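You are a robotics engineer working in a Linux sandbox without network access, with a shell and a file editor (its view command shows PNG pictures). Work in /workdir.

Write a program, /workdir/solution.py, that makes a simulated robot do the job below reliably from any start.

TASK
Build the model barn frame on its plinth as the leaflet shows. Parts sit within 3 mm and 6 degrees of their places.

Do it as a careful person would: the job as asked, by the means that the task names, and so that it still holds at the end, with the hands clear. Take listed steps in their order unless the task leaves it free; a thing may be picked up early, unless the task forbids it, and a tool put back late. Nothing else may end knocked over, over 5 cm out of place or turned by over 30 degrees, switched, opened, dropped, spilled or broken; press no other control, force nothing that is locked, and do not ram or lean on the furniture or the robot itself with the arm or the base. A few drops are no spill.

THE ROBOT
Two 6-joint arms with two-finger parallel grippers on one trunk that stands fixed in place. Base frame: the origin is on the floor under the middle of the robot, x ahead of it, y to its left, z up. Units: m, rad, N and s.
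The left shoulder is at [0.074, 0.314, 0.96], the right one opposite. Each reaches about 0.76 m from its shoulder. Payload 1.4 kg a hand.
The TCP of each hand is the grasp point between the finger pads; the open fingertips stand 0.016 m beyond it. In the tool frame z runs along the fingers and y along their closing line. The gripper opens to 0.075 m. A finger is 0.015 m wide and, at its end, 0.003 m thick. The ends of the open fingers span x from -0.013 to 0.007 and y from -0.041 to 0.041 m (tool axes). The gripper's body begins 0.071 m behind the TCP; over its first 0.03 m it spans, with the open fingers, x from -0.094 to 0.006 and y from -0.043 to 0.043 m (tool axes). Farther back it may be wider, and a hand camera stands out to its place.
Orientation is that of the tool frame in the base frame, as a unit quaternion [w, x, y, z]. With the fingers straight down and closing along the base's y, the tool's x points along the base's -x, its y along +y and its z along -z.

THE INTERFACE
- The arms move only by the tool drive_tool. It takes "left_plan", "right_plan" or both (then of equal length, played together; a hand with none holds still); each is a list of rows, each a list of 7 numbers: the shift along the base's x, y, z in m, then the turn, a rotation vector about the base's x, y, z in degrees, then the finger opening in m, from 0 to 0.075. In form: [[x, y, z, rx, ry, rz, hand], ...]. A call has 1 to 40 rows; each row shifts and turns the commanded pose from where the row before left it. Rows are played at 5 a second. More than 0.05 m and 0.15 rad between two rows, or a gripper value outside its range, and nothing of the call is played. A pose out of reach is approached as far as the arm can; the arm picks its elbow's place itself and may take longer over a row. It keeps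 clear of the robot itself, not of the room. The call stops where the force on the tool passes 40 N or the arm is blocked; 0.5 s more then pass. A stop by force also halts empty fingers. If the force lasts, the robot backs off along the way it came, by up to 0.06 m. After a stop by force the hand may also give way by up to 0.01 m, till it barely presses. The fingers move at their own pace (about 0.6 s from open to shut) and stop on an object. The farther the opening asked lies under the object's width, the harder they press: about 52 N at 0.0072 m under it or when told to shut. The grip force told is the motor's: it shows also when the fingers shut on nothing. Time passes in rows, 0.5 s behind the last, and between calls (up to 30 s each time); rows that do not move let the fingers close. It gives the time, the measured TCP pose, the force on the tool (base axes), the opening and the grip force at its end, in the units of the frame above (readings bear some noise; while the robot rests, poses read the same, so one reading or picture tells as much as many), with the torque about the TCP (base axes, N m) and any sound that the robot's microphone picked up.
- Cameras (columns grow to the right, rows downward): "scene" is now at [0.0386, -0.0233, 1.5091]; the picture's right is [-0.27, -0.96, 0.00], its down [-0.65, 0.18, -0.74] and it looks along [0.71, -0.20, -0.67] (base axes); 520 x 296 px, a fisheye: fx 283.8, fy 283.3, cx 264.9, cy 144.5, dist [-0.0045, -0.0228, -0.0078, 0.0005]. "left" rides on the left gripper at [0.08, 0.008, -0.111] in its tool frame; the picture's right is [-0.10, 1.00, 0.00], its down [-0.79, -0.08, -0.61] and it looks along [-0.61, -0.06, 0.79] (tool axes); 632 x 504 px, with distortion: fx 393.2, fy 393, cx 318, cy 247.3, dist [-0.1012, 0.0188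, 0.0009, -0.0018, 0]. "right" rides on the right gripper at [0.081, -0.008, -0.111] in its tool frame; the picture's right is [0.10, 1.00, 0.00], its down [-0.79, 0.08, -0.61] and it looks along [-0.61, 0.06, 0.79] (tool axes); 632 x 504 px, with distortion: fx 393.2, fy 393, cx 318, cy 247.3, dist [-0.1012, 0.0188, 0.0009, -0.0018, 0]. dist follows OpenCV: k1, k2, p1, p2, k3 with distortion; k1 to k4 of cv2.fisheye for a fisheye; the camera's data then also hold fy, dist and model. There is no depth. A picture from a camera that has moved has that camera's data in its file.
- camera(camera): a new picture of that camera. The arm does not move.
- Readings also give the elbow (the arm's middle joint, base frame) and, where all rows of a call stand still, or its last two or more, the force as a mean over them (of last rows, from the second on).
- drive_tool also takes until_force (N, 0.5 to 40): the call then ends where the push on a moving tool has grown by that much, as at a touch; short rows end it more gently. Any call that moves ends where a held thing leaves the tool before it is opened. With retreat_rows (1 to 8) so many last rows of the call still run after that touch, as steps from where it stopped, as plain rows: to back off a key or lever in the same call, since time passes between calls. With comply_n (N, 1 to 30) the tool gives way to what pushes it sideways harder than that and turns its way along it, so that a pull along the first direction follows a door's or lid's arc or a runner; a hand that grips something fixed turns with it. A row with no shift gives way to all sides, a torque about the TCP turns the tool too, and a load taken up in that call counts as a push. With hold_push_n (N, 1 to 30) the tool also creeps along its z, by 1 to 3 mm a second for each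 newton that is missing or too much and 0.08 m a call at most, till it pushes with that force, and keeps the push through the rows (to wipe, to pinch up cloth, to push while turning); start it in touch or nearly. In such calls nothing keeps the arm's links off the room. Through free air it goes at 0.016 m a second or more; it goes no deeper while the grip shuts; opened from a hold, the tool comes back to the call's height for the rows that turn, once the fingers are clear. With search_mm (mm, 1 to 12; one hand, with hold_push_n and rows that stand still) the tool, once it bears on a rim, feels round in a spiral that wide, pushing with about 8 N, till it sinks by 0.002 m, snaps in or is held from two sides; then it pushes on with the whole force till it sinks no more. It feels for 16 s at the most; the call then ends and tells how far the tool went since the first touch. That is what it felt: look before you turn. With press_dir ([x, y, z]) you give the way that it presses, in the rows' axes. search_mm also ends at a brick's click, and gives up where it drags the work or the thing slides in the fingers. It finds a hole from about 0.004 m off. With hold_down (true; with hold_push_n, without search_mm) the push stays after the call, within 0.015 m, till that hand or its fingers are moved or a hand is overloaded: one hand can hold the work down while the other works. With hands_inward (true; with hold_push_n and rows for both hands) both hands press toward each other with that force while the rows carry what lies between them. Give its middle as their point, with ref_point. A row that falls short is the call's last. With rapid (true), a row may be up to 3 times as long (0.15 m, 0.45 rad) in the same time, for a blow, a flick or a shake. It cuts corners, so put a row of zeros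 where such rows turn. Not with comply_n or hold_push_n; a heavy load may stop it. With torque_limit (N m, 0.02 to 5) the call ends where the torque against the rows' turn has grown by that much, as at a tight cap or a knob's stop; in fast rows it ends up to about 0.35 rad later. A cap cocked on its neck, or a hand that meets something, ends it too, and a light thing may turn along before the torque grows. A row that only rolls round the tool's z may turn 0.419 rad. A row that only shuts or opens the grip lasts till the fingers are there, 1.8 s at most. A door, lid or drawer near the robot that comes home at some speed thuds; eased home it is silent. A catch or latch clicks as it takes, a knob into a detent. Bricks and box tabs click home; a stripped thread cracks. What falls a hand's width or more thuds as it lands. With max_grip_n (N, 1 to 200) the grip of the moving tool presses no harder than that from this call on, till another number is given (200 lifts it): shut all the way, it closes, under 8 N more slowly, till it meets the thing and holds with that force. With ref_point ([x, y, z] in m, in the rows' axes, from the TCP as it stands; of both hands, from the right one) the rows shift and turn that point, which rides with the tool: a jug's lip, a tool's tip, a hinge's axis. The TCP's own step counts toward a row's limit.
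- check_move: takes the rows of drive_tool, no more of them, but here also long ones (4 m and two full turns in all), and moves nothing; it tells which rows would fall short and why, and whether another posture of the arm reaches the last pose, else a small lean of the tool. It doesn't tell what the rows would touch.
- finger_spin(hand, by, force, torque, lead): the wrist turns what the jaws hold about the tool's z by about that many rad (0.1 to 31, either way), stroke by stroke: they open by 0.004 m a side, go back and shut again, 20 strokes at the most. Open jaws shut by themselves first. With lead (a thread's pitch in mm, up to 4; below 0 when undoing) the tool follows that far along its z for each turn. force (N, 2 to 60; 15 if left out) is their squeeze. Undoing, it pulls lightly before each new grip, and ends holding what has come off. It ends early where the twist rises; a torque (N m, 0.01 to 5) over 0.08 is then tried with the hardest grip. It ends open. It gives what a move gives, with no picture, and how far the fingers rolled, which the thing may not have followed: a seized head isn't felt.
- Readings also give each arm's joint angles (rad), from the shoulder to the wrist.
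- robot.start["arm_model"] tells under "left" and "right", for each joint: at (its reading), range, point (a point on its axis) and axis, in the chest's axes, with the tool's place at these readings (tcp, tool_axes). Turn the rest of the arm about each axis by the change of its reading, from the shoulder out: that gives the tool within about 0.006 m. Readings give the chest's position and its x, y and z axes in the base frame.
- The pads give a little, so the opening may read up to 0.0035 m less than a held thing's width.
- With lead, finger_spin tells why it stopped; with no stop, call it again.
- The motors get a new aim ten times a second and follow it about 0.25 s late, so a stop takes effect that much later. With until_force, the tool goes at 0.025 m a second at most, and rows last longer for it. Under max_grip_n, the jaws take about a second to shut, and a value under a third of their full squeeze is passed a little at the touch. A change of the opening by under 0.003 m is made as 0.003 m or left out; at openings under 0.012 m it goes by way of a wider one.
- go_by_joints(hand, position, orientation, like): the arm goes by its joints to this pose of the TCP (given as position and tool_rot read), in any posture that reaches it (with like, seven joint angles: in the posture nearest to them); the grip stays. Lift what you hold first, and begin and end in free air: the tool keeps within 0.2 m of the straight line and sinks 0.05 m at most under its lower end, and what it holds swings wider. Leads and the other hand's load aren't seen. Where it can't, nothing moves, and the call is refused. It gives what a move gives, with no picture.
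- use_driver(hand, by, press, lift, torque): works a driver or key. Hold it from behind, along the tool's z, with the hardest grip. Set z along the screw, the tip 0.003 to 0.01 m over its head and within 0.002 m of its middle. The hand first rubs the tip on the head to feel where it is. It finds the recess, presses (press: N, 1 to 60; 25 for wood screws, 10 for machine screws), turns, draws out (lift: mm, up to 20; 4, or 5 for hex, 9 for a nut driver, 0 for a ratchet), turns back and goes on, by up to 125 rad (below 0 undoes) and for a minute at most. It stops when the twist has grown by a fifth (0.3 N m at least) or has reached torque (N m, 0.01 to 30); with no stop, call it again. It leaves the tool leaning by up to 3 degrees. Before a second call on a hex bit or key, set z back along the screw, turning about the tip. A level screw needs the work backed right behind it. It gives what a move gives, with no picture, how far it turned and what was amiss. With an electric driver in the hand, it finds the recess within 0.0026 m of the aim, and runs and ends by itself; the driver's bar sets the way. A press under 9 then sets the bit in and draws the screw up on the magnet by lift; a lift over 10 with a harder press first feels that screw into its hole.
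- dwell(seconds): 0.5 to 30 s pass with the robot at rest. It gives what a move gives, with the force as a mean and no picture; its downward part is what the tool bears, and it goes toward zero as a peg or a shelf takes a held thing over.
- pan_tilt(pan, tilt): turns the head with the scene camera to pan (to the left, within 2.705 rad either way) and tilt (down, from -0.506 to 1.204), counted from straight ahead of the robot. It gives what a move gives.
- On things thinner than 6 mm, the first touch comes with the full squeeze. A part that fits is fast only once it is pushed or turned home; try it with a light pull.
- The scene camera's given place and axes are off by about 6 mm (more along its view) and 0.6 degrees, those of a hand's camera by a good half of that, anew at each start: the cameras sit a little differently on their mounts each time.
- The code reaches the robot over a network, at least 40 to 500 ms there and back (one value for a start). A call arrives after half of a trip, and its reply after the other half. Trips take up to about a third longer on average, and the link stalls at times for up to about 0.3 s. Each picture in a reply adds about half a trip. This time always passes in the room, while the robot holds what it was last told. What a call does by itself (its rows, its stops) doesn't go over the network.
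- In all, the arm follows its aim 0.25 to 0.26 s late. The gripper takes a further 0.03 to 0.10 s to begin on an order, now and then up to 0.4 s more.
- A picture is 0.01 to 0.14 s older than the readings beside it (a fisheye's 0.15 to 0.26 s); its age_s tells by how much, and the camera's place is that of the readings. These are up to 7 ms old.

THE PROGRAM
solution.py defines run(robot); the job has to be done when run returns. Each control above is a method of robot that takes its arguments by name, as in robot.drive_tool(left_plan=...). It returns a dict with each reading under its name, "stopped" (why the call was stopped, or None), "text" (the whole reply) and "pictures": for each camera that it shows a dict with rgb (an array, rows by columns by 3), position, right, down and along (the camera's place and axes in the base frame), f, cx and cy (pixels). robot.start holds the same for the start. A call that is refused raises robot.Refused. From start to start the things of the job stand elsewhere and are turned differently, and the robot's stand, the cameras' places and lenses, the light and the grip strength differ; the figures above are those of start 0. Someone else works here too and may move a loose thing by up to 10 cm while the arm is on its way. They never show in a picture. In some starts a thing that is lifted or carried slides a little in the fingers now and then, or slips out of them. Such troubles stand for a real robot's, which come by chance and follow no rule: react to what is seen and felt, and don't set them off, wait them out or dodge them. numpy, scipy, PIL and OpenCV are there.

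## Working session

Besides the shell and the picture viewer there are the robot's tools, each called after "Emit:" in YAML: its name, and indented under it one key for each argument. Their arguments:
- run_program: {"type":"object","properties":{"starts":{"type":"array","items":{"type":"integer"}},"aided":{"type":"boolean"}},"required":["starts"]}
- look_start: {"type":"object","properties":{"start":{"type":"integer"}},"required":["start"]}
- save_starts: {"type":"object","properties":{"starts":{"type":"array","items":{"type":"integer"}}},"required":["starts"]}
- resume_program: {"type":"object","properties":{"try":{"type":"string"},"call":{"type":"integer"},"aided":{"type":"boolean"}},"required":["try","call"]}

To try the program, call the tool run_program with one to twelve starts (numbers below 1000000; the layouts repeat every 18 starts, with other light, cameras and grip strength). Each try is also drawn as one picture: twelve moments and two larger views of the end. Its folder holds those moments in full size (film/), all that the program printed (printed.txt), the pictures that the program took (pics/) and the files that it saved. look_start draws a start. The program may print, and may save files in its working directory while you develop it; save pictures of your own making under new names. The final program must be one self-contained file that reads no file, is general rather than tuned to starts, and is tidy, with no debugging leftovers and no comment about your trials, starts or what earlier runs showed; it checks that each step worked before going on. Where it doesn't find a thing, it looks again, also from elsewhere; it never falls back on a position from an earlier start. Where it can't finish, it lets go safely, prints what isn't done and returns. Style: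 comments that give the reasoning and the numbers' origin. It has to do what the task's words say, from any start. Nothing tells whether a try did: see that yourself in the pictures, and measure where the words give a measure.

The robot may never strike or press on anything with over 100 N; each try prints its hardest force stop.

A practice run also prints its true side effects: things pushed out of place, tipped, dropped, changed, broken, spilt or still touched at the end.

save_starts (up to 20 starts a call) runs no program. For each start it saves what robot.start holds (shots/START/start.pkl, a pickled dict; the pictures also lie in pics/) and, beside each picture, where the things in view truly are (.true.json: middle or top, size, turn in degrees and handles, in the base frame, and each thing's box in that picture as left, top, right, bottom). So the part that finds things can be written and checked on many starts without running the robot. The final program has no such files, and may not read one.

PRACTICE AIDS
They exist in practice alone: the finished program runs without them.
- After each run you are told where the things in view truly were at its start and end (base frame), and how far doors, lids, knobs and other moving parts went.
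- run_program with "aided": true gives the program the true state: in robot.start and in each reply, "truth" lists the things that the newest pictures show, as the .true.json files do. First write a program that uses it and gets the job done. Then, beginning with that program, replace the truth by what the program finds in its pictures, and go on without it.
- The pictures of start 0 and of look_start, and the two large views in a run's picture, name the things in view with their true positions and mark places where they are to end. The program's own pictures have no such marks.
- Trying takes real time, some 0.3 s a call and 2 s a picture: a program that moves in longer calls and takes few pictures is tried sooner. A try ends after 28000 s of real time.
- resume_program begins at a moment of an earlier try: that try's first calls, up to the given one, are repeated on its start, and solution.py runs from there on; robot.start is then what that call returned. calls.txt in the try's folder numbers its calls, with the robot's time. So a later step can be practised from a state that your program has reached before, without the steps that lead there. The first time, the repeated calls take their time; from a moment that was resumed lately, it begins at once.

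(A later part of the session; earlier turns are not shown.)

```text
364 l put   d[0.8 0.3 0. ] err[-1.   0.5 15.3][-0.1  0.1  0.2] slip[0.1 0.  0.3][-0.1 -0.1  0.1] purlin:102/0.72 low lant:158/0.39
367 l put   d[0.3 0.4 0.2] err[ 3.5 -0.8 16.7][-0.2 -0.5 -0.2] slip[0.1 0.  0.2][-0.1 -0.1  0. ] purlin:100/0.76 low lant:159/0.38
370 l put   d[ 0.3 -0.1  0.4] err[-0.8  1.1 14.6][ 0.  -0.3  0.1] slip[0.  0.  0.2][-0.1 -0.1  0. ] purlin:102/0.75 low lant:163/0.40
372 l put   d[ 0.5 -0.4  0.6] err[ 0.2  0.4 -0.1][ 0.  -0.5  0.2] slip[-0.2 -0.  -0.4][-0.1  0.1 -0.1] purlin:100/0.79 low lant:169/0.42
375 l put   d[0.5 0.1 0.1] SET[-0.5  0.1  0. ][-0.   0.2 -0.1] purlin:127/0.74 low lant:157/0.41
plan purlin right 11.8 pitch 30.0 heading 82.0
378 r reach d[-3.1  1.6  3.7] err[-4.4  1.9 60.6][ 0.3 -0.9  0.3] purlin:128/0.85 low 
381 r reach d[-0.6  1.2  0.2] err[-1.   1.2 16.9][ 0.1 -0.2  0. ] purlin:144/0.81 low 
384 r reach d[-0.6  1.1  0.6] err[-0.6 -2.2 15.6][ 0.1  0.6 -0.4] purlin:147/0.83 low 
387 r reach d[-0.2 -0.6 -0.4] err[-1.5  1.9 17.8][-0.  -0.2 -0. ] purlin:147/0.84 low 
389 r reach d[0.1 0.2 0.1] err[-0.3  0.7 -1.5][0.1 0.1 0.1] purlin:148/0.85 low 
392 r pick  d[-1.1 -0.3 -0.7] slip[-0.8 -0.3 -1.6][-0.9  1.1  0. ] purlin:108/0.80 low 
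394 r put   d[ 3.4 -1.1 -5.4] err[ 2.9 -0.8 41.5][-0.4 -0.6  0.1] slip[ 0.  -0.  -0.1][-0.1  0.1  0. ] purlin:114/0.78 low 
397 r put   d[-0.7  0.8 -0.6] err[ 2.2  0.9 12.4][-0.1  0.1  0.1] slip[ 0.  -0.  -0.1][-0.  0.  0.] purlin:114/0.76 low 
400 r put   d[ 0.7 -0.1 -0.2] err[ 0.2  0.  15.8][-0.1 -0.3  0.1] slip[ 0. -0. -0.][-0.  0.  0.] purlin:114/0.79 low 
402 r put   d[-0.1 -0.2  0.5] err[ 0.3 -0.6  2.7][ 1.8 -1.5 -0.3] slip[0.4 0.1 1.3][ 1.1 -1.7 -0.1] purlin:106/0.73 low 
406 r put   d[ 0.3 -0.1 -0.6] err[-0.6 -0.1 15.9][-0.1  0.2 -0.1] slip[-0.   0.1  0.1][-0.1  0.1  0.1] purlin:112/0.71 low 
408 r put   d[ 0.5 -0.1 -0.5] err[0.9 1.1 1.4][ 0.5 -0.7 -0.2] slip[ 0.2 -0.1  0.3][ 0.6  0.1 -0.4] purlin:101/0.74 low 
411 r put   d[ 0.1 -0.1  0.5] SET[-1.3  0.5 -0.1][0.1 0.1 0.1] purlin:135/0.83 low 
FAIL Setback('no plan for ridge') ['run', 'build']
cpu 50.934047822000004 calls 411 pics 148
END

start 17: the program ran to its end; ended at 850 s after 412 calls; force stops 0; side effects: none; picture: runs/013_start17/film.png
truly, at the start (base frame, m): barn plinth middle [0.453, 0.13, 0.755], turned 27.0 degrees; barn post middle [0.33, 0.421, 0.805], turned -88.0 degrees; barn post middle [0.332, 0.366, 0.805], turned -88.0 degrees; barn post middle [0.334, 0.311, 0.805], turned -88.0 degrees; barn post middle [0.378, 0.423, 0.805], turned -88.0 degrees; barn post middle [0.38, 0.368, 0.805], turned -88.0 degrees; barn post middle [0.382, 0.313, 0.805], turned -88.0 degrees; wall plate middle [0.464, -0.062, 0.762], turned -6.0 degrees; wall plate middle [0.459, -0.106, 0.762], turned -6.0 degrees; roof truss middle [0.444, 0.37, 0.782], turned -88.0 degrees; roof truss middle [0.499, 0.373, 0.782], turned -88.0 degrees; roof truss middle [0.554, 0.375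, 0.782], turned -88.0 degrees; roof purlin middle [0.454, -0.148, 0.765], turned -6.0 degrees; roof purlin middle [0.45, -0.188, 0.765], turned -6.0 degrees; ridge beam middle [0.502, -0.24, 0.764], turned 170.0 degrees; roof lantern middle [0.383, -0.283, 0.772], turned -101.0 degrees
truly, at the end (base frame, m): barn plinth middle [0.453, 0.13, 0.755], turned 27.0 degrees; barn post middle [0.475, 0.087, 0.811], turned -153.0 degrees; barn post middle [0.561, 0.131, 0.811], turned -153.0 degrees; barn post middle [0.346, 0.128, 0.811], turned -153.0 degrees; barn post middle [0.431, 0.172, 0.811], turned -152.0 degrees; barn post middle [0.39, 0.043, 0.811], turned -63.0 degrees; wall plate middle [0.431, 0.173, 0.855], turned 27.0 degrees; wall plate middle [0.475, 0.087, 0.855], turned 27.0 degrees; roof truss middle [0.539, 0.174, 0.894], turned -63.0 degrees; roof truss middle [0.453, 0.13, 0.894], turned -62.0 degrees; roof truss middle [0.368, 0.085, 0.894], turned -63.0 degrees; roof purlin middle [0.471, 0.096, 0.902], turned 28.0 degrees; roof purlin middle [0.437, 0.164, 0.902], turned 28.0 degrees; ridge beam middle [0.455, 0.13, 0.931], turned -152.0 degrees; roof lantern middle [0.454, 0.13, 0.957], turned -153.0 degrees; post and truss board middle [0.444, 0.37, 0.752], turned -88.0 degrees
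in:130/0.81 low 
355 r put   d[0.3 0.6 0.9] err[ 0.8 -0.4 14.9][ 0.1 -0.   0. ] slip[ 0.  0. -0.][-0.  0. -0.] purlin:130/0.79 low 
357 r put   d[-0.2 -0.5 -0.2] err[ 0.9  0.4 -0.2][ 0.5 -0.3  0.1] slip[-0.  0. -0.][-0. -0. -0.] purlin:132/0.84 low 
360 r put   d[ 0.2 -0.3  0.2] SET[ 0.8  0.  -0.4][-0.1 -0.2  0.1] purlin:164/0.82 low 
plan ridge right 13.4 pitch 40.0 heading 27.0
362 r reach d[-0.5  1.4  0. ] err[ 1.5 -0.2 61. ][-0.2 -0.4 -0.2] ridge:161/0.52 low 
365 r reach d[ 0.2 -0.4 -1.1] err[-0.2  0.9 16.7][ 0.1  0.3 -0.2] ridge:167/0.35 low ridg:167/0.35
367 r reach d[0.2 0.9 0.4] err[ 0.3 -0.   2.5][ 0.  -0.1  0.3] ridge:134/0.12 low ridg:134/0.12
370 r pick  d[ 0.3 -0.1  0.7] slip[-0.3  0.2 -0.4][-0.5 -0.5 -0. ] ridge:122/0.30 low ridg:122/0.30
BADFIT 372 r put   d[ 0.6 -1.1 -0.3] err[-1.4 -2.2 42.7][-0.6 -0.1 -0. ] slip[-0.  -0.1 -0. ][ 0.1 -0.  -0. ] ridge:124/0.32 low ridg:124/0.32
BADFIT 375 r put   d[-1.   0.4 -0.2] err[-1.  -0.4 14.6][-0.1  0.3  0.1] slip[ 0.1 -0.  -0.1][ 0.   0.  -0.1] ridge:128/0.29 low ridg:128/0.29
BADFIT 378 r put   d[ 0.8 -1.  -0.1] err[-0.1  0.5 15.9][-0.3 -0.3  0. ] slip[ 0.  -0.  -0.1][ 0.  0. -0.] ridge:127/0.31 low ridg:127/0.31
BADFIT 380 r put   d[-0.5  0.2  0.4] err[0.8 1.8 0.5][ 0.3 -0.5  0.7] slip[-0.1  0.3 -0.1][-0.1 -0.1 -0.5] ridge:124/0.36 low ridg:124/0.36
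383 r put   d[ 0.7 -1.1  0.4] SET[1.7 0.4 0.3][0.3 0.1 0.2] ridge:155/0.84 low 
plan lantern right 13.6 pitch 50.0 heading 27.0
386 r reach d[ 2.4 -0.2 -0.1] err[ 8.5 -1.9 66.3][-0.5 -2.1 -0. ] lantern:199/0.77 low 
389 r reach d[ 0.2  1.2 -0.6] err[ 2.2 -1.1 25.2][-0.3 -0.2  0.1] lantern:208/0.62 low 
392 r reach d[ 0.   0.4 -0.5] err[ 1.7 -0.5 26.4][-0.4 -0.6  0.2] lantern:206/0.65 low 
395 r reach d[ 0.3  0.3 -0.1] err[ 1.1  1.1 25.9][-0.1  0.2  0.1] lantern:207/0.65 low 
397 r reach d[ 0.6 -0.4  0.3] err[-0.9 -0.4  0.3][ 0.1 -0.1 -0.2] lantern:202/0.69 low 
400 r pick  d[1.1 0.3 0.6] slip[-0.2 -0.4  0.1][ 0.4 -0.4 -0.5] lantern:200/0.72 low plat:50/0.44 purl:58/0.40
403 r put   d[ 0.8 -0.8 -0.7] err[-0.  -2.4 39.8][-0.4  0.1  0.1] slip[-0.  -0.   0.1][ 0.  0. -0.] lantern:200/0.72 low 
406 r put   d[ 0.4 -0.2  0.8] err[-0.  -0.2 14.5][-0.2  0.4 -0. ] slip[ 0. -0.  0.][0.  0.1 0. ] lantern:199/0.71 low 
408 r put   d[-0.1  0.3  0. ] err[1.4 0.6 0.2][ 0.5 -0.2 -0.1] slip[-0.1 -0.1  0.2][ 0.1 -0.  -0.1] lantern:182/0.73 low 
411 r put   d[-0.   0.  -0.1] SET[ 1.7 -0.   0. ][ 0.1 -0.3 -0. ] lantern:215/0.68 low 
cpu 52.864209394 calls 412 pics 155
END

start 18: the program ran to its end; ended at 902 s after 415 calls; force stops 0; side effects: none; picture: runs/013_start18/film.png
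truly, at the start (base frame, m): barn plinth middle [0.561, 0.108, 0.755], turned -97.0 degrees; barn post middle [0.432, 0.42, 0.805], turned -90.0 degrees; barn post middle [0.432, 0.365, 0.805], turned -90.0 degrees; barn post middle [0.432, 0.31, 0.805], turned -90.0 degrees; barn post middle [0.48, 0.42, 0.805], turned -90.0 degrees; barn post middle [0.48, 0.365, 0.805], turned -90.0 degrees; barn post middle [0.48, 0.31, 0.805], turned -90.0 degrees; wall plate middle [0.547, -0.069, 0.762], turned -4.0 degrees; wall plate middle [0.544, -0.112, 0.762], turned -4.0 degrees; roof truss middle [0.544, 0.365, 0.782], turned -90.0 degrees; roof truss middle [0.599, 0.365, 0.782], turned -90.0 degrees; roof truss middle [0.654, 0.364, 0.782], turned -90.0 degrees; roof purlin middle [0.542, -0.154, 0.765], turned -4.0 degrees; roof purlin middle [0.539, -0.194, 0.765], turned -4.0 degrees; ridge beam middle [0.537, -0.235, 0.768], turned -4.0 degrees; roof lantern middle [0.405, -0.279, 0.772], turned 14.0 degrees
truly, at the end (base frame, m): barn plinth middle [0.424, 0.109, 0.755], turned -90.0 degrees; barn post middle [0.377, 0.012, 0.811], turned -90.0 degrees; barn post middle [0.472, 0.109, 0.811], turned -90.0 degrees; barn post middle [0.473, 0.013, 0.811], turned -90.0 degrees; barn post middle [0.376, 0.205, 0.811], turned -89.0 degrees; barn post middle [0.376, 0.108, 0.811], turned -89.0 degrees; barn post middle [0.472, 0.205, 0.811], turned -90.0 degrees; wall plate middle [0.376, 0.108, 0.855], turned 90.0 degrees; wall plate middle [0.473, 0.109, 0.855], turned 91.0 degrees; roof truss middle [0.425, 0.013, 0.894], turned -180.0 degrees; roof truss middle [0.425, 0.108, 0.894], turned -180.0 degrees; roof truss middle [0.424, 0.206, 0.894], turned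 -180.0 degrees; roof purlin middle [0.387, 0.111, 0.902], turned 90.0 degrees; roof purlin middle [0.463, 0.109, 0.902], turned 90.0 degrees; ridge beam middle [0.424, 0.11, 0.931], turned 90.0 degrees; roof lantern middle [0.425, 0.11, 0.957], turned 90.0 degrees
5 -1.1 -0.1] slip[-0.2 -0.2  0.4][ 0.8  0.  -0. ] purlin:123/0.71 low 
356 r put   d[ 0.3 -0.7 -0.5] err[-0.3  0.5 14.4][ 0.1 -0.4 -0.2] slip[-0.1 -0.1  0.3][ 0.2 -0.1 -0. ] purlin:122/0.67 low 
358 r put   d[0.3 0.2 0.7] err[0.5 2.  1.1][ 0.6 -0.9  0. ] slip[-0.2 -0.1  0.5][ 0.6 -0.1 -0.2] purlin:125/0.75 low 
361 r put   d[ 0.2 -0.   0.1] SET[-1.9  0.1 -0.3][ 0.2  0.3 -0.1] purlin:174/0.77 low 
plan ridge right 13.4 pitch 40.0 heading 90.0
364 r reach d[-0.1 -1.  -0.1] err[ 1.8 -1.4 59. ][-0.2  0.3  0.4] ridge:162/0.77 low 
367 r reach d[-0.2 -0.4  0.2] err[-1.  -0.1 18.5][ 0.1 -0.2  0.2] ridge:161/0.76 low 
369 r reach d[-0.2 -0.2 -0.2] err[-0.1 -0.  -0.8][0.  0.1 0.2] ridge:130/0.80 low 
372 r pick  d[-0.5 -0.1 -0.2] slip[-0.4 -0.  -1.1][-0.7 -0.1  0.8] ridge:115/0.67 low 
375 r put   d[-0.4 -0.2 -0.2] err[-1.4  0.7 43.3][-0.4  0.1  0.2] slip[-0.1 -0.1 -0.1][ 0.  -0.1  0. ] ridge:115/0.63 low 
378 r put   d[ 0.  -0.4 -0.2] err[ 0.5 -1.4 13.6][-0.3 -0.2  0.1] slip[-0.  -0.1 -0.2][ 0.  -0.1  0. ] ridge:117/0.64 low 
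381 r put   d[-0.5 -0.2 -0.8] err[ 0.6 -0.9 15. ][ 0.1  0.  -0. ] slip[-0.  -0.1 -0.1][ 0. -0.  0.] ridge:118/0.64 low 
384 r put   d[-0.2  0.2  0. ] err[-0.6 -0.2 14.1][-0.2  0.2 -0. ] slip[-0.  -0.  -0.1][ 0. -0.  0.] ridge:118/0.69 low 
386 r put   d[-0.  -0.  -0.3] err[0.7 1.7 1.4][ 0.6 -0.9 -0.2] slip[-0.4 -0.3  0.3][ 0.6 -0.2 -0.2] ridge:119/0.65 low 
389 r put   d[ 0.  -0.4  0.7] SET[-1.7  0.1 -0.1][0.2 0.1 0. ] ridge:154/0.80 low 
plan lantern right 13.7 pitch 50.0 heading 90.0
392 r reach d[-0.7 -1.  -0.8] err[ 1.1 -0.8 67.7][-0.3 -0.2  0.1] lantern:153/0.68 low 
395 r reach d[-0.4  0.  -0.5] err[-0.1  0.4 24.8][ 0.3 -0.   0.3] lantern:196/0.58 low 
397 r reach d[-0.3 -1.4 -0.4] err[ 0.3 -2.7  0.2][-0.4  0.1 -0.4] lantern:199/0.62 low 
400 r pick  d[-0.5 -0.5 -0.1] slip[-0.6  1.   0.3][-0.8  0.2  1.3] lantern:199/0.59 low 
403 r put   d[ 0.7 -0.6 -0.1] err[-3.2  2.7 46.9][ 0.3 -0.3  0.5] slip[-0.1  0.   0.1][-0.  -0.2  0. ] lantern:199/0.59 low 
406 r put   d[-0.8  0.2 -0.5] err[-0.5  1.1 14.9][ 0.  -0.  -0.1] slip[-0.1 -0.   0.1][ 0.  -0.1  0. ] lantern:199/0.60 low 
409 r put   d[-0.8  0.5  0.7] err[ 0.3 -0.1 15.5][ 0.2 -0.1 -0.1] slip[-0.  0.  0.][ 0.  -0.1  0. ] lantern:197/0.59 low 
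411 r put   d[ 0.8 -0.6  0.3] err[0.4 1.6 0.3][ 1.2 -0.3  0.2] slip[-0.3 -0.   0.2][ 0.  -0.4 -0. ] lantern:183/0.60 low 
414 r put   d[-0.5  0.5  0. ] SET[-1.4  0.   0.1][-0.3  0.2 -0. ] lantern:212/0.64 low 
cpu 52.278804946 calls 415 pics 151
END

start 19: the program ran to its end; ended at 867 s after 369 calls; force stops 0; side effects: none; picture: runs/013_start19/film.png
truly, at the start (base frame, m): barn plinth middle [0.419, 0.022, 0.755], turned -99.0 degrees; barn post middle [0.278, 0.315, 0.805], turned -90.0 degrees; barn post middle [0.278, 0.26, 0.805], turned -90.0 degrees; barn post middle [0.278, 0.205, 0.805], turned -90.0 degrees; barn post middle [0.326, 0.315, 0.805], turned -90.0 degrees; barn post middle [0.326, 0.26, 0.805], turned -90.0 degrees; barn post middle [0.326, 0.205, 0.805], turned -90.0 degrees; wall plate middle [0.401, -0.168, 0.762], turned 3.0 degrees; wall plate middle [0.404, -0.212, 0.762], turned 3.0 degrees; roof truss middle [0.39, 0.26, 0.782], turned -90.0 degrees; roof truss middle [0.445, 0.26, 0.782], turned -90.0 degrees; roof truss middle [0.5, 0.26, 0.782], turned -90.0 degrees; roof purlin middle [0.406, -0.254, 0.765], turned 3.0 degrees; roof purlin middle [0.408, -0.294, 0.765], turned 3.0 degrees; ridge beam middle [0.41, -0.335, 0.768], turned 3.0 degrees; roof lantern middle [0.383, -0.393, 0.772], turned -163.0 degrees
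truly, at the end (base frame, m): barn plinth middle [0.419, 0.022, 0.755], turned -99.0 degrees; barn post middle [0.466, 0.014, 0.811], turned -99.0 degrees; barn post middle [0.451, -0.081, 0.811], turned -9.0 degrees; barn post middle [0.356, -0.065, 0.811], turned -9.0 degrees; barn post middle [0.482, 0.109, 0.811], turned -99.0 degrees; barn post middle [0.371, 0.029, 0.811], turned -99.0 degrees; barn post middle [0.387, 0.124, 0.811], turned -99.0 degrees; wall plate middle [0.372, 0.029, 0.855], turned 81.0 degrees; wall plate middle [0.467, 0.014, 0.855], turned 81.0 degrees; roof truss middle [0.404, -0.073, 0.894], turned 170.0 degrees; roof truss middle [0.419, 0.022, 0.894], turned 171.0 degrees; roof truss middle [0.435, 0.117, 0.894], turned 171.0 degrees; roof purlin middle [0.381, 0.027, 0.902], turned 81.0 degrees; roof purlin middle [0.457, 0.015, 0.902], turned 81.0 degrees; ridge beam middle [0.419, 0.021, 0.931], turned 81.0 degrees; roof lantern middle [0.42, 0.022, 0.957], turned -99.0 degrees
  0.1 -0.1] err[-0.   0.8 44.4][ 0.5 -0.1  0.5] slip[ 0.  -0.   0.2][ 0.  -0.2 -0. ] purlin:108/0.79 low 
312 r put   d[ 0.  -0.   0.6] err[-0.1  1.6 14.8][0.3 0.1 0.3] slip[ 0.  -0.   0.2][ 0.1 -0.1 -0. ] purlin:115/0.82 low 
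315 r put   d[-1.   1.2 -0.1] err[ 0.6  0.3 16.1][ 0.1  0.  -0.1] slip[ 0.  -0.   0.1][ 0.  -0.1 -0. ] purlin:116/0.83 low 
317 r put   d[ 0.5 -0.2 -0. ] err[-0.1 -0.8 -0.1][ 0.4 -0.1 -0. ] slip[ 0.1 -0.   0.2][-0.  -0.2 -0. ] purlin:113/0.83 low 
320 r put   d[-0.5  0.3  0.2] SET[ 0.7 -0.  -0.1][0.  0.  0.1] purlin:130/0.86 low 
plan ridge right 11.5 pitch 30.0 heading 81.0
323 r reach d[ 1.  -0.7  1.4] err[ 0.  -1.9 62.4][-0.1 -0.2  0.2] ridge:140/0.87 low 
326 r reach d[-0.8 -0.5 -0.3] err[-2.6  1.7 18.1][-0.2  0.2  0. ] ridge:160/0.85 low 
329 r reach d[ 0.1  0.2 -0. ] err[ 0.7 -0.6 19.3][ 0.   0.1 -0. ] ridge:157/0.86 low 
331 r reach d[-1.  -0.  -0.7] err[-0.4 -0.7  0.4][ 0.   0.1 -0. ] ridge:163/0.87 low 
334 r pick  d[ 0.3 -0.3  0.4] slip[ 0.3  0.1 -0. ][0.1 0.  0.2] ridge:130/0.80 low 
337 r put   d[ 0.6 -0.6  0.2] err[-0.4 -0.2 43.3][ 0.  -0.   0.3] slip[-0.1 -0.   0.2][ 0.  -0.1 -0. ] ridge:128/0.76 low 
340 r put   d[-0.3  0.9  0.8] err[ 0.6  1.1 13.4][ 0.  -0.3  0.3] slip[-0.1 -0.   0.1][ 0. -0. -0.] ridge:127/0.78 low 
343 r put   d[ 0.5 -0.5 -0.6] err[ 0.3  0.3 15.1][-0.   0.1  0.1] slip[-0.  -0.   0.1][ 0. -0. -0.] ridge:129/0.78 low 
345 r put   d[0.2 0.3 0.5] err[ 0.2 -0.1 -0.1][ 0.2 -0.1  0.2] slip[ 0.1 -0.   0.1][ 0.1 -0.1 -0.1] ridge:130/0.77 low 
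348 r put   d[-0.3  0.2  0.1] SET[ 0.2  0.1 -0.1][0.  0.1 0.1] ridge:125/0.82 low 
plan lantern right 11.5 pitch 30.0 heading 81.0
350 r reach d[ 0.6 -0.3  0.7] err[ 0.4 -3.1 70. ][-0.3 -0.3 -0.7] lantern:236/0.77 low 
353 r reach d[-0.3 -0.4  0.1] err[-0.2  0.3 27.4][ 0.   0.2 -0.1] lantern:237/0.70 low 
355 r reach d[-0.5 -0.7 -0.2] err[-0.1  0.2  0.8][-0.  -0.1 -0.1] lantern:234/0.76 low plin:92/0.43
358 r pick  d[ 0.8 -0.1  0.4] slip[-0.6  0.1  0.3][-0.1 -0.1  0. ] lantern:214/0.71 low 
360 r put   d[-0.4 -0.1 -0.1] err[-1.6  1.8 44.5][0.2 0.1 0.3] slip[-0.  -0.   0.1][ 0.   0.  -0.1] lantern:214/0.70 low 
363 r put   d[-0.3  0.6  1.1] err[ 0.9  0.  16.3][ 0.2 -0.4  0.1] slip[ 0. -0.  0.][-0.  0. -0.] lantern:214/0.72 low 
365 r put   d[ 0.5 -0.5  0.4] err[0.6 0.2 0.1][ 0.4 -0.3  0.1] slip[ 0.   0.1 -0. ][-0.1  0.1  0.1] lantern:208/0.74 low 
368 r put   d[-0.1  0.1  0.2] SET[-0.2  0.5 -0. ][0.3 0.  0.2] lantern:232/0.76 low 
cpu 47.539417919 calls 369 pics 139
END

start 21: the program ran to its end; ended at 904 s after 451 calls; force stops 0; side effects: none; picture: runs/013_start21/film.png
truly, at the start (base frame, m): barn plinth middle [0.559, 0.012, 0.755], turned -76.0 degrees; barn post middle [0.437, 0.327, 0.805], turned -93.0 degrees; barn post middle [0.434, 0.272, 0.805], turned -93.0 degrees; barn post middle [0.431, 0.218, 0.805], turned -93.0 degrees; barn post middle [0.485, 0.325, 0.805], turned -93.0 degrees; barn post middle [0.482, 0.27, 0.805], turned -93.0 degrees; barn post middle [0.479, 0.215, 0.805], turned -93.0 degrees; wall plate middle [0.54, -0.164, 0.762], turned 0.0 degrees; wall plate middle [0.54, -0.208, 0.762], turned 0.0 degrees; roof truss middle [0.546, 0.267, 0.782], turned -93.0 degrees; roof truss middle [0.601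, 0.264, 0.782], turned -93.0 degrees; roof truss middle [0.656, 0.261, 0.782], turned -93.0 degrees; roof purlin middle [0.54, -0.25, 0.765], turned 0.0 degrees; roof purlin middle [0.54, -0.29, 0.765], turned 0.0 degrees; ridge beam middle [0.54, -0.331, 0.768], turned 0.0 degrees; roof lantern middle [0.569, -0.403, 0.772], turned -96.0 degrees
truly, at the end (base frame, m): barn plinth middle [0.433, -0.007, 0.755], turned -90.0 degrees; barn post middle [0.481, -0.007, 0.811], turned -90.0 degrees; barn post middle [0.481, -0.103, 0.811], turned -90.0 degrees; barn post middle [0.385, -0.103, 0.811], turned -179.0 degrees; barn post middle [0.385, -0.007, 0.811], turned -89.0 degrees; barn post middle [0.384, 0.089, 0.811], turned -89.0 degrees; wall plate middle [0.385, -0.008, 0.855], turned 90.0 degrees; wall plate middle [0.481, -0.007, 0.855], turned 91.0 degrees; roof truss middle [0.434, -0.103, 0.894], turned -179.0 degrees; roof truss middle [0.433, -0.007, 0.894], turned -180.0 degrees; roof truss middle [0.432, 0.089, 0.894], turned -180.0 degrees; roof purlin middle [0.395, -0.007, 0.902], turned 90.0 degrees; roof purlin middle [0.471, -0.007, 0.902], turned 91.0 degrees; ridge beam middle [0.433, -0.007, 0.931], turned 91.0 degrees; roof lantern middle [0.433, -0.007, 0.957], turned -90.0 degrees; beam board middle [0.54, -0.275, 0.748], turned -90.0 degrees
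0.1 -0. ] purlin:102/0.77 low 
390 r put   d[ 0.4 -0.9 -0.8] err[ 0.1 -0.  15.6][-0.  -0.1 -0. ] slip[0.  0.  0.1][ 0.  -0.1 -0. ] purlin:100/0.79 low 
392 r put   d[0.4 0.3 0.9] err[ 0.4 -0.   1. ][ 0.4 -0.1  0. ] slip[ 0.1 -0.   0.2][-0.1 -0.1 -0.1] purlin:99/0.76 low 
395 r put   d[ 0.5 -0.2 -0.7] SET[-0.1  0.3  0.1][0.  0.1 0.1] purlin:134/0.85 low 
plan ridge right 11.5 pitch 30.0 heading 90.0
397 r reach d[0.5 0.5 1.2] err[-3.7 -2.9 59. ][ 0.   0.4 -0.4] ridge:143/0.84 low 
400 r reach d[0.2 0.3 1. ] err[-1.6 -1.2 18.5][ 0.1  0.3 -0. ] ridge:159/0.84 low 
403 r reach d[0.2 0.1 0.6] err[ 1.2  1.2 22.1][-0.1 -0.6 -0.3] ridge:154/0.84 low 
406 r reach d[0.2 0.1 0.6] err[ 0.8 -0.3 20.6][0.1 0.1 0.4] ridge:157/0.84 low 
408 r reach d[0.4 0.5 0.5] err[ 0.2 -0.9  1.3][0.1 0.1 0.4] ridge:157/0.86 low 
411 r pick  d[-0.5 -0.  -0.7] slip[ 0.5  0.1 -1.1][-0.3  0.3  0.5] ridge:123/0.81 low 
413 r put   d[ 1.1 -0.8 -1. ] err[-1.8  1.1 45.7][-0.1 -0.3  0.4] slip[-0.  -0.   0.2][ 0.1 -0.1 -0.1] ridge:122/0.74 low 
416 r put   d[-0.6  0.3 -0.3] err[ 0.1  0.2 15.3][-0.1 -0.2 -0.1] slip[-0.  -0.   0.1][ 0.1 -0.1 -0.1] ridge:122/0.79 low 
418 r put   d[ 0.4 -0.2  0.6] err[0.6 0.3 0.4][ 0.5 -0.9  0.2] slip[-0.1 -0.1  0.5][ 0.3 -0.2 -0.2] ridge:117/0.80 low 
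421 r put   d[ 1.2 -0.  -0.6] SET[-0.2  0.2 -0.1][0.1 0.  0.2] ridge:139/0.81 low 
plan lantern right 11.4 pitch 20.0 heading 0.0
423 r reach d[1.2 0.  1.1] err[ 0.5 -3.  67.7][-0.  -0.2 -0.4] lantern:225/0.70 low 
426 r reach d[0.8 1.1 0.6] err[ 0.3  1.7 29.1][ 0.1 -0.2  0. ] lantern:229/0.79 low 
429 r reach d[0.4 0.3 0.3] err[ 2.  -0.3 29.1][-0.1 -0.3  0.3] lantern:229/0.81 low 
432 r reach d[0.4 0.1 0.3] err[ 1.3  1.  29.8][ 0.1 -0.4 -0. ] lantern:229/0.80 low 
434 r reach d[0.7 0.6 1.2] err[-2.2  1.1 -2.5][0.2 0.7 0.1] lantern:228/0.78 low 
437 r pick  d[0.2 1.3 0.1] slip[0.1 0.1 0.1][0.  0.  0.2] lantern:206/0.78 low 
439 r put   d[ 1.  -0.2 -0.6] err[ 0.9  1.6 33. ][-0.   0.2 -0. ] slip[-0.1 -0.   0.1][0.1 0.1 0. ] lantern:205/0.75 low 
442 r put   d[-0.3  0.9  0.3] err[-0.7  2.5 15.3][ 0.2  0.3 -0.1] slip[ 0. -0.  0.][0. 0. 0.] lantern:205/0.76 low 
445 r put   d[-0.1  0.8  0.1] err[-0.1 -0.9 16.7][ 0.2  0.1 -0.1] slip[ 0. -0. -0.][0. 0. 0.] lantern:205/0.76 low 
447 r put   d[-0.8  1.  -0.1] err[ 0.3  0.  -0. ][0.4 0.1 0. ] slip[ 0.  -0.1 -0. ][ 0.1  0.  -0.1] lantern:205/0.78 low 
450 r put   d[-0.2  1.1  0.3] SET[-0.1  0.2  0.2][-0.1 -0.   0.1] lantern:228/0.83 low 
cpu 55.196734299 calls 451 pics 164
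END
```

```bash
cd /workdir; ls; ls prog; wc -l prog/*.py; cat mk.sh
```

```text
__pycache__
cl.py
crop.py
dv.py
g9.py
lay.py
mk.sh
ml.py
mont.py
pics
plot.py
prog
rp.py
runs
shots
solution.py
src
start0
t1.py
t10.py
t2.py
t3.py
t4.py
t5.py
t6.py
t7.py
t8.py
t9.py
tmp
u1.py
u2.py
u3.py
u4.py
u5.py
u6.py
u7.py
a_base.py
b_shapes.py
c_view.py
d_world.py
e_arm.py
f_plan.py
j_job.py
z_dev.py
  134 prog/a_base.py
  155 prog/b_shapes.py
  174 prog/c_view.py
  114 prog/d_world.py
  194 prog/e_arm.py
   76 prog/f_plan.py
  280 prog/j_job.py
   75 prog/z_dev.py
 1202 total
#!/bin/bash
cd /workdir; cat prog/[a-y]_*.py > solution.py; [ "$1" = final ] || cat prog/z_dev.py >> solution.py; python3 -m py_compile solution.py
```

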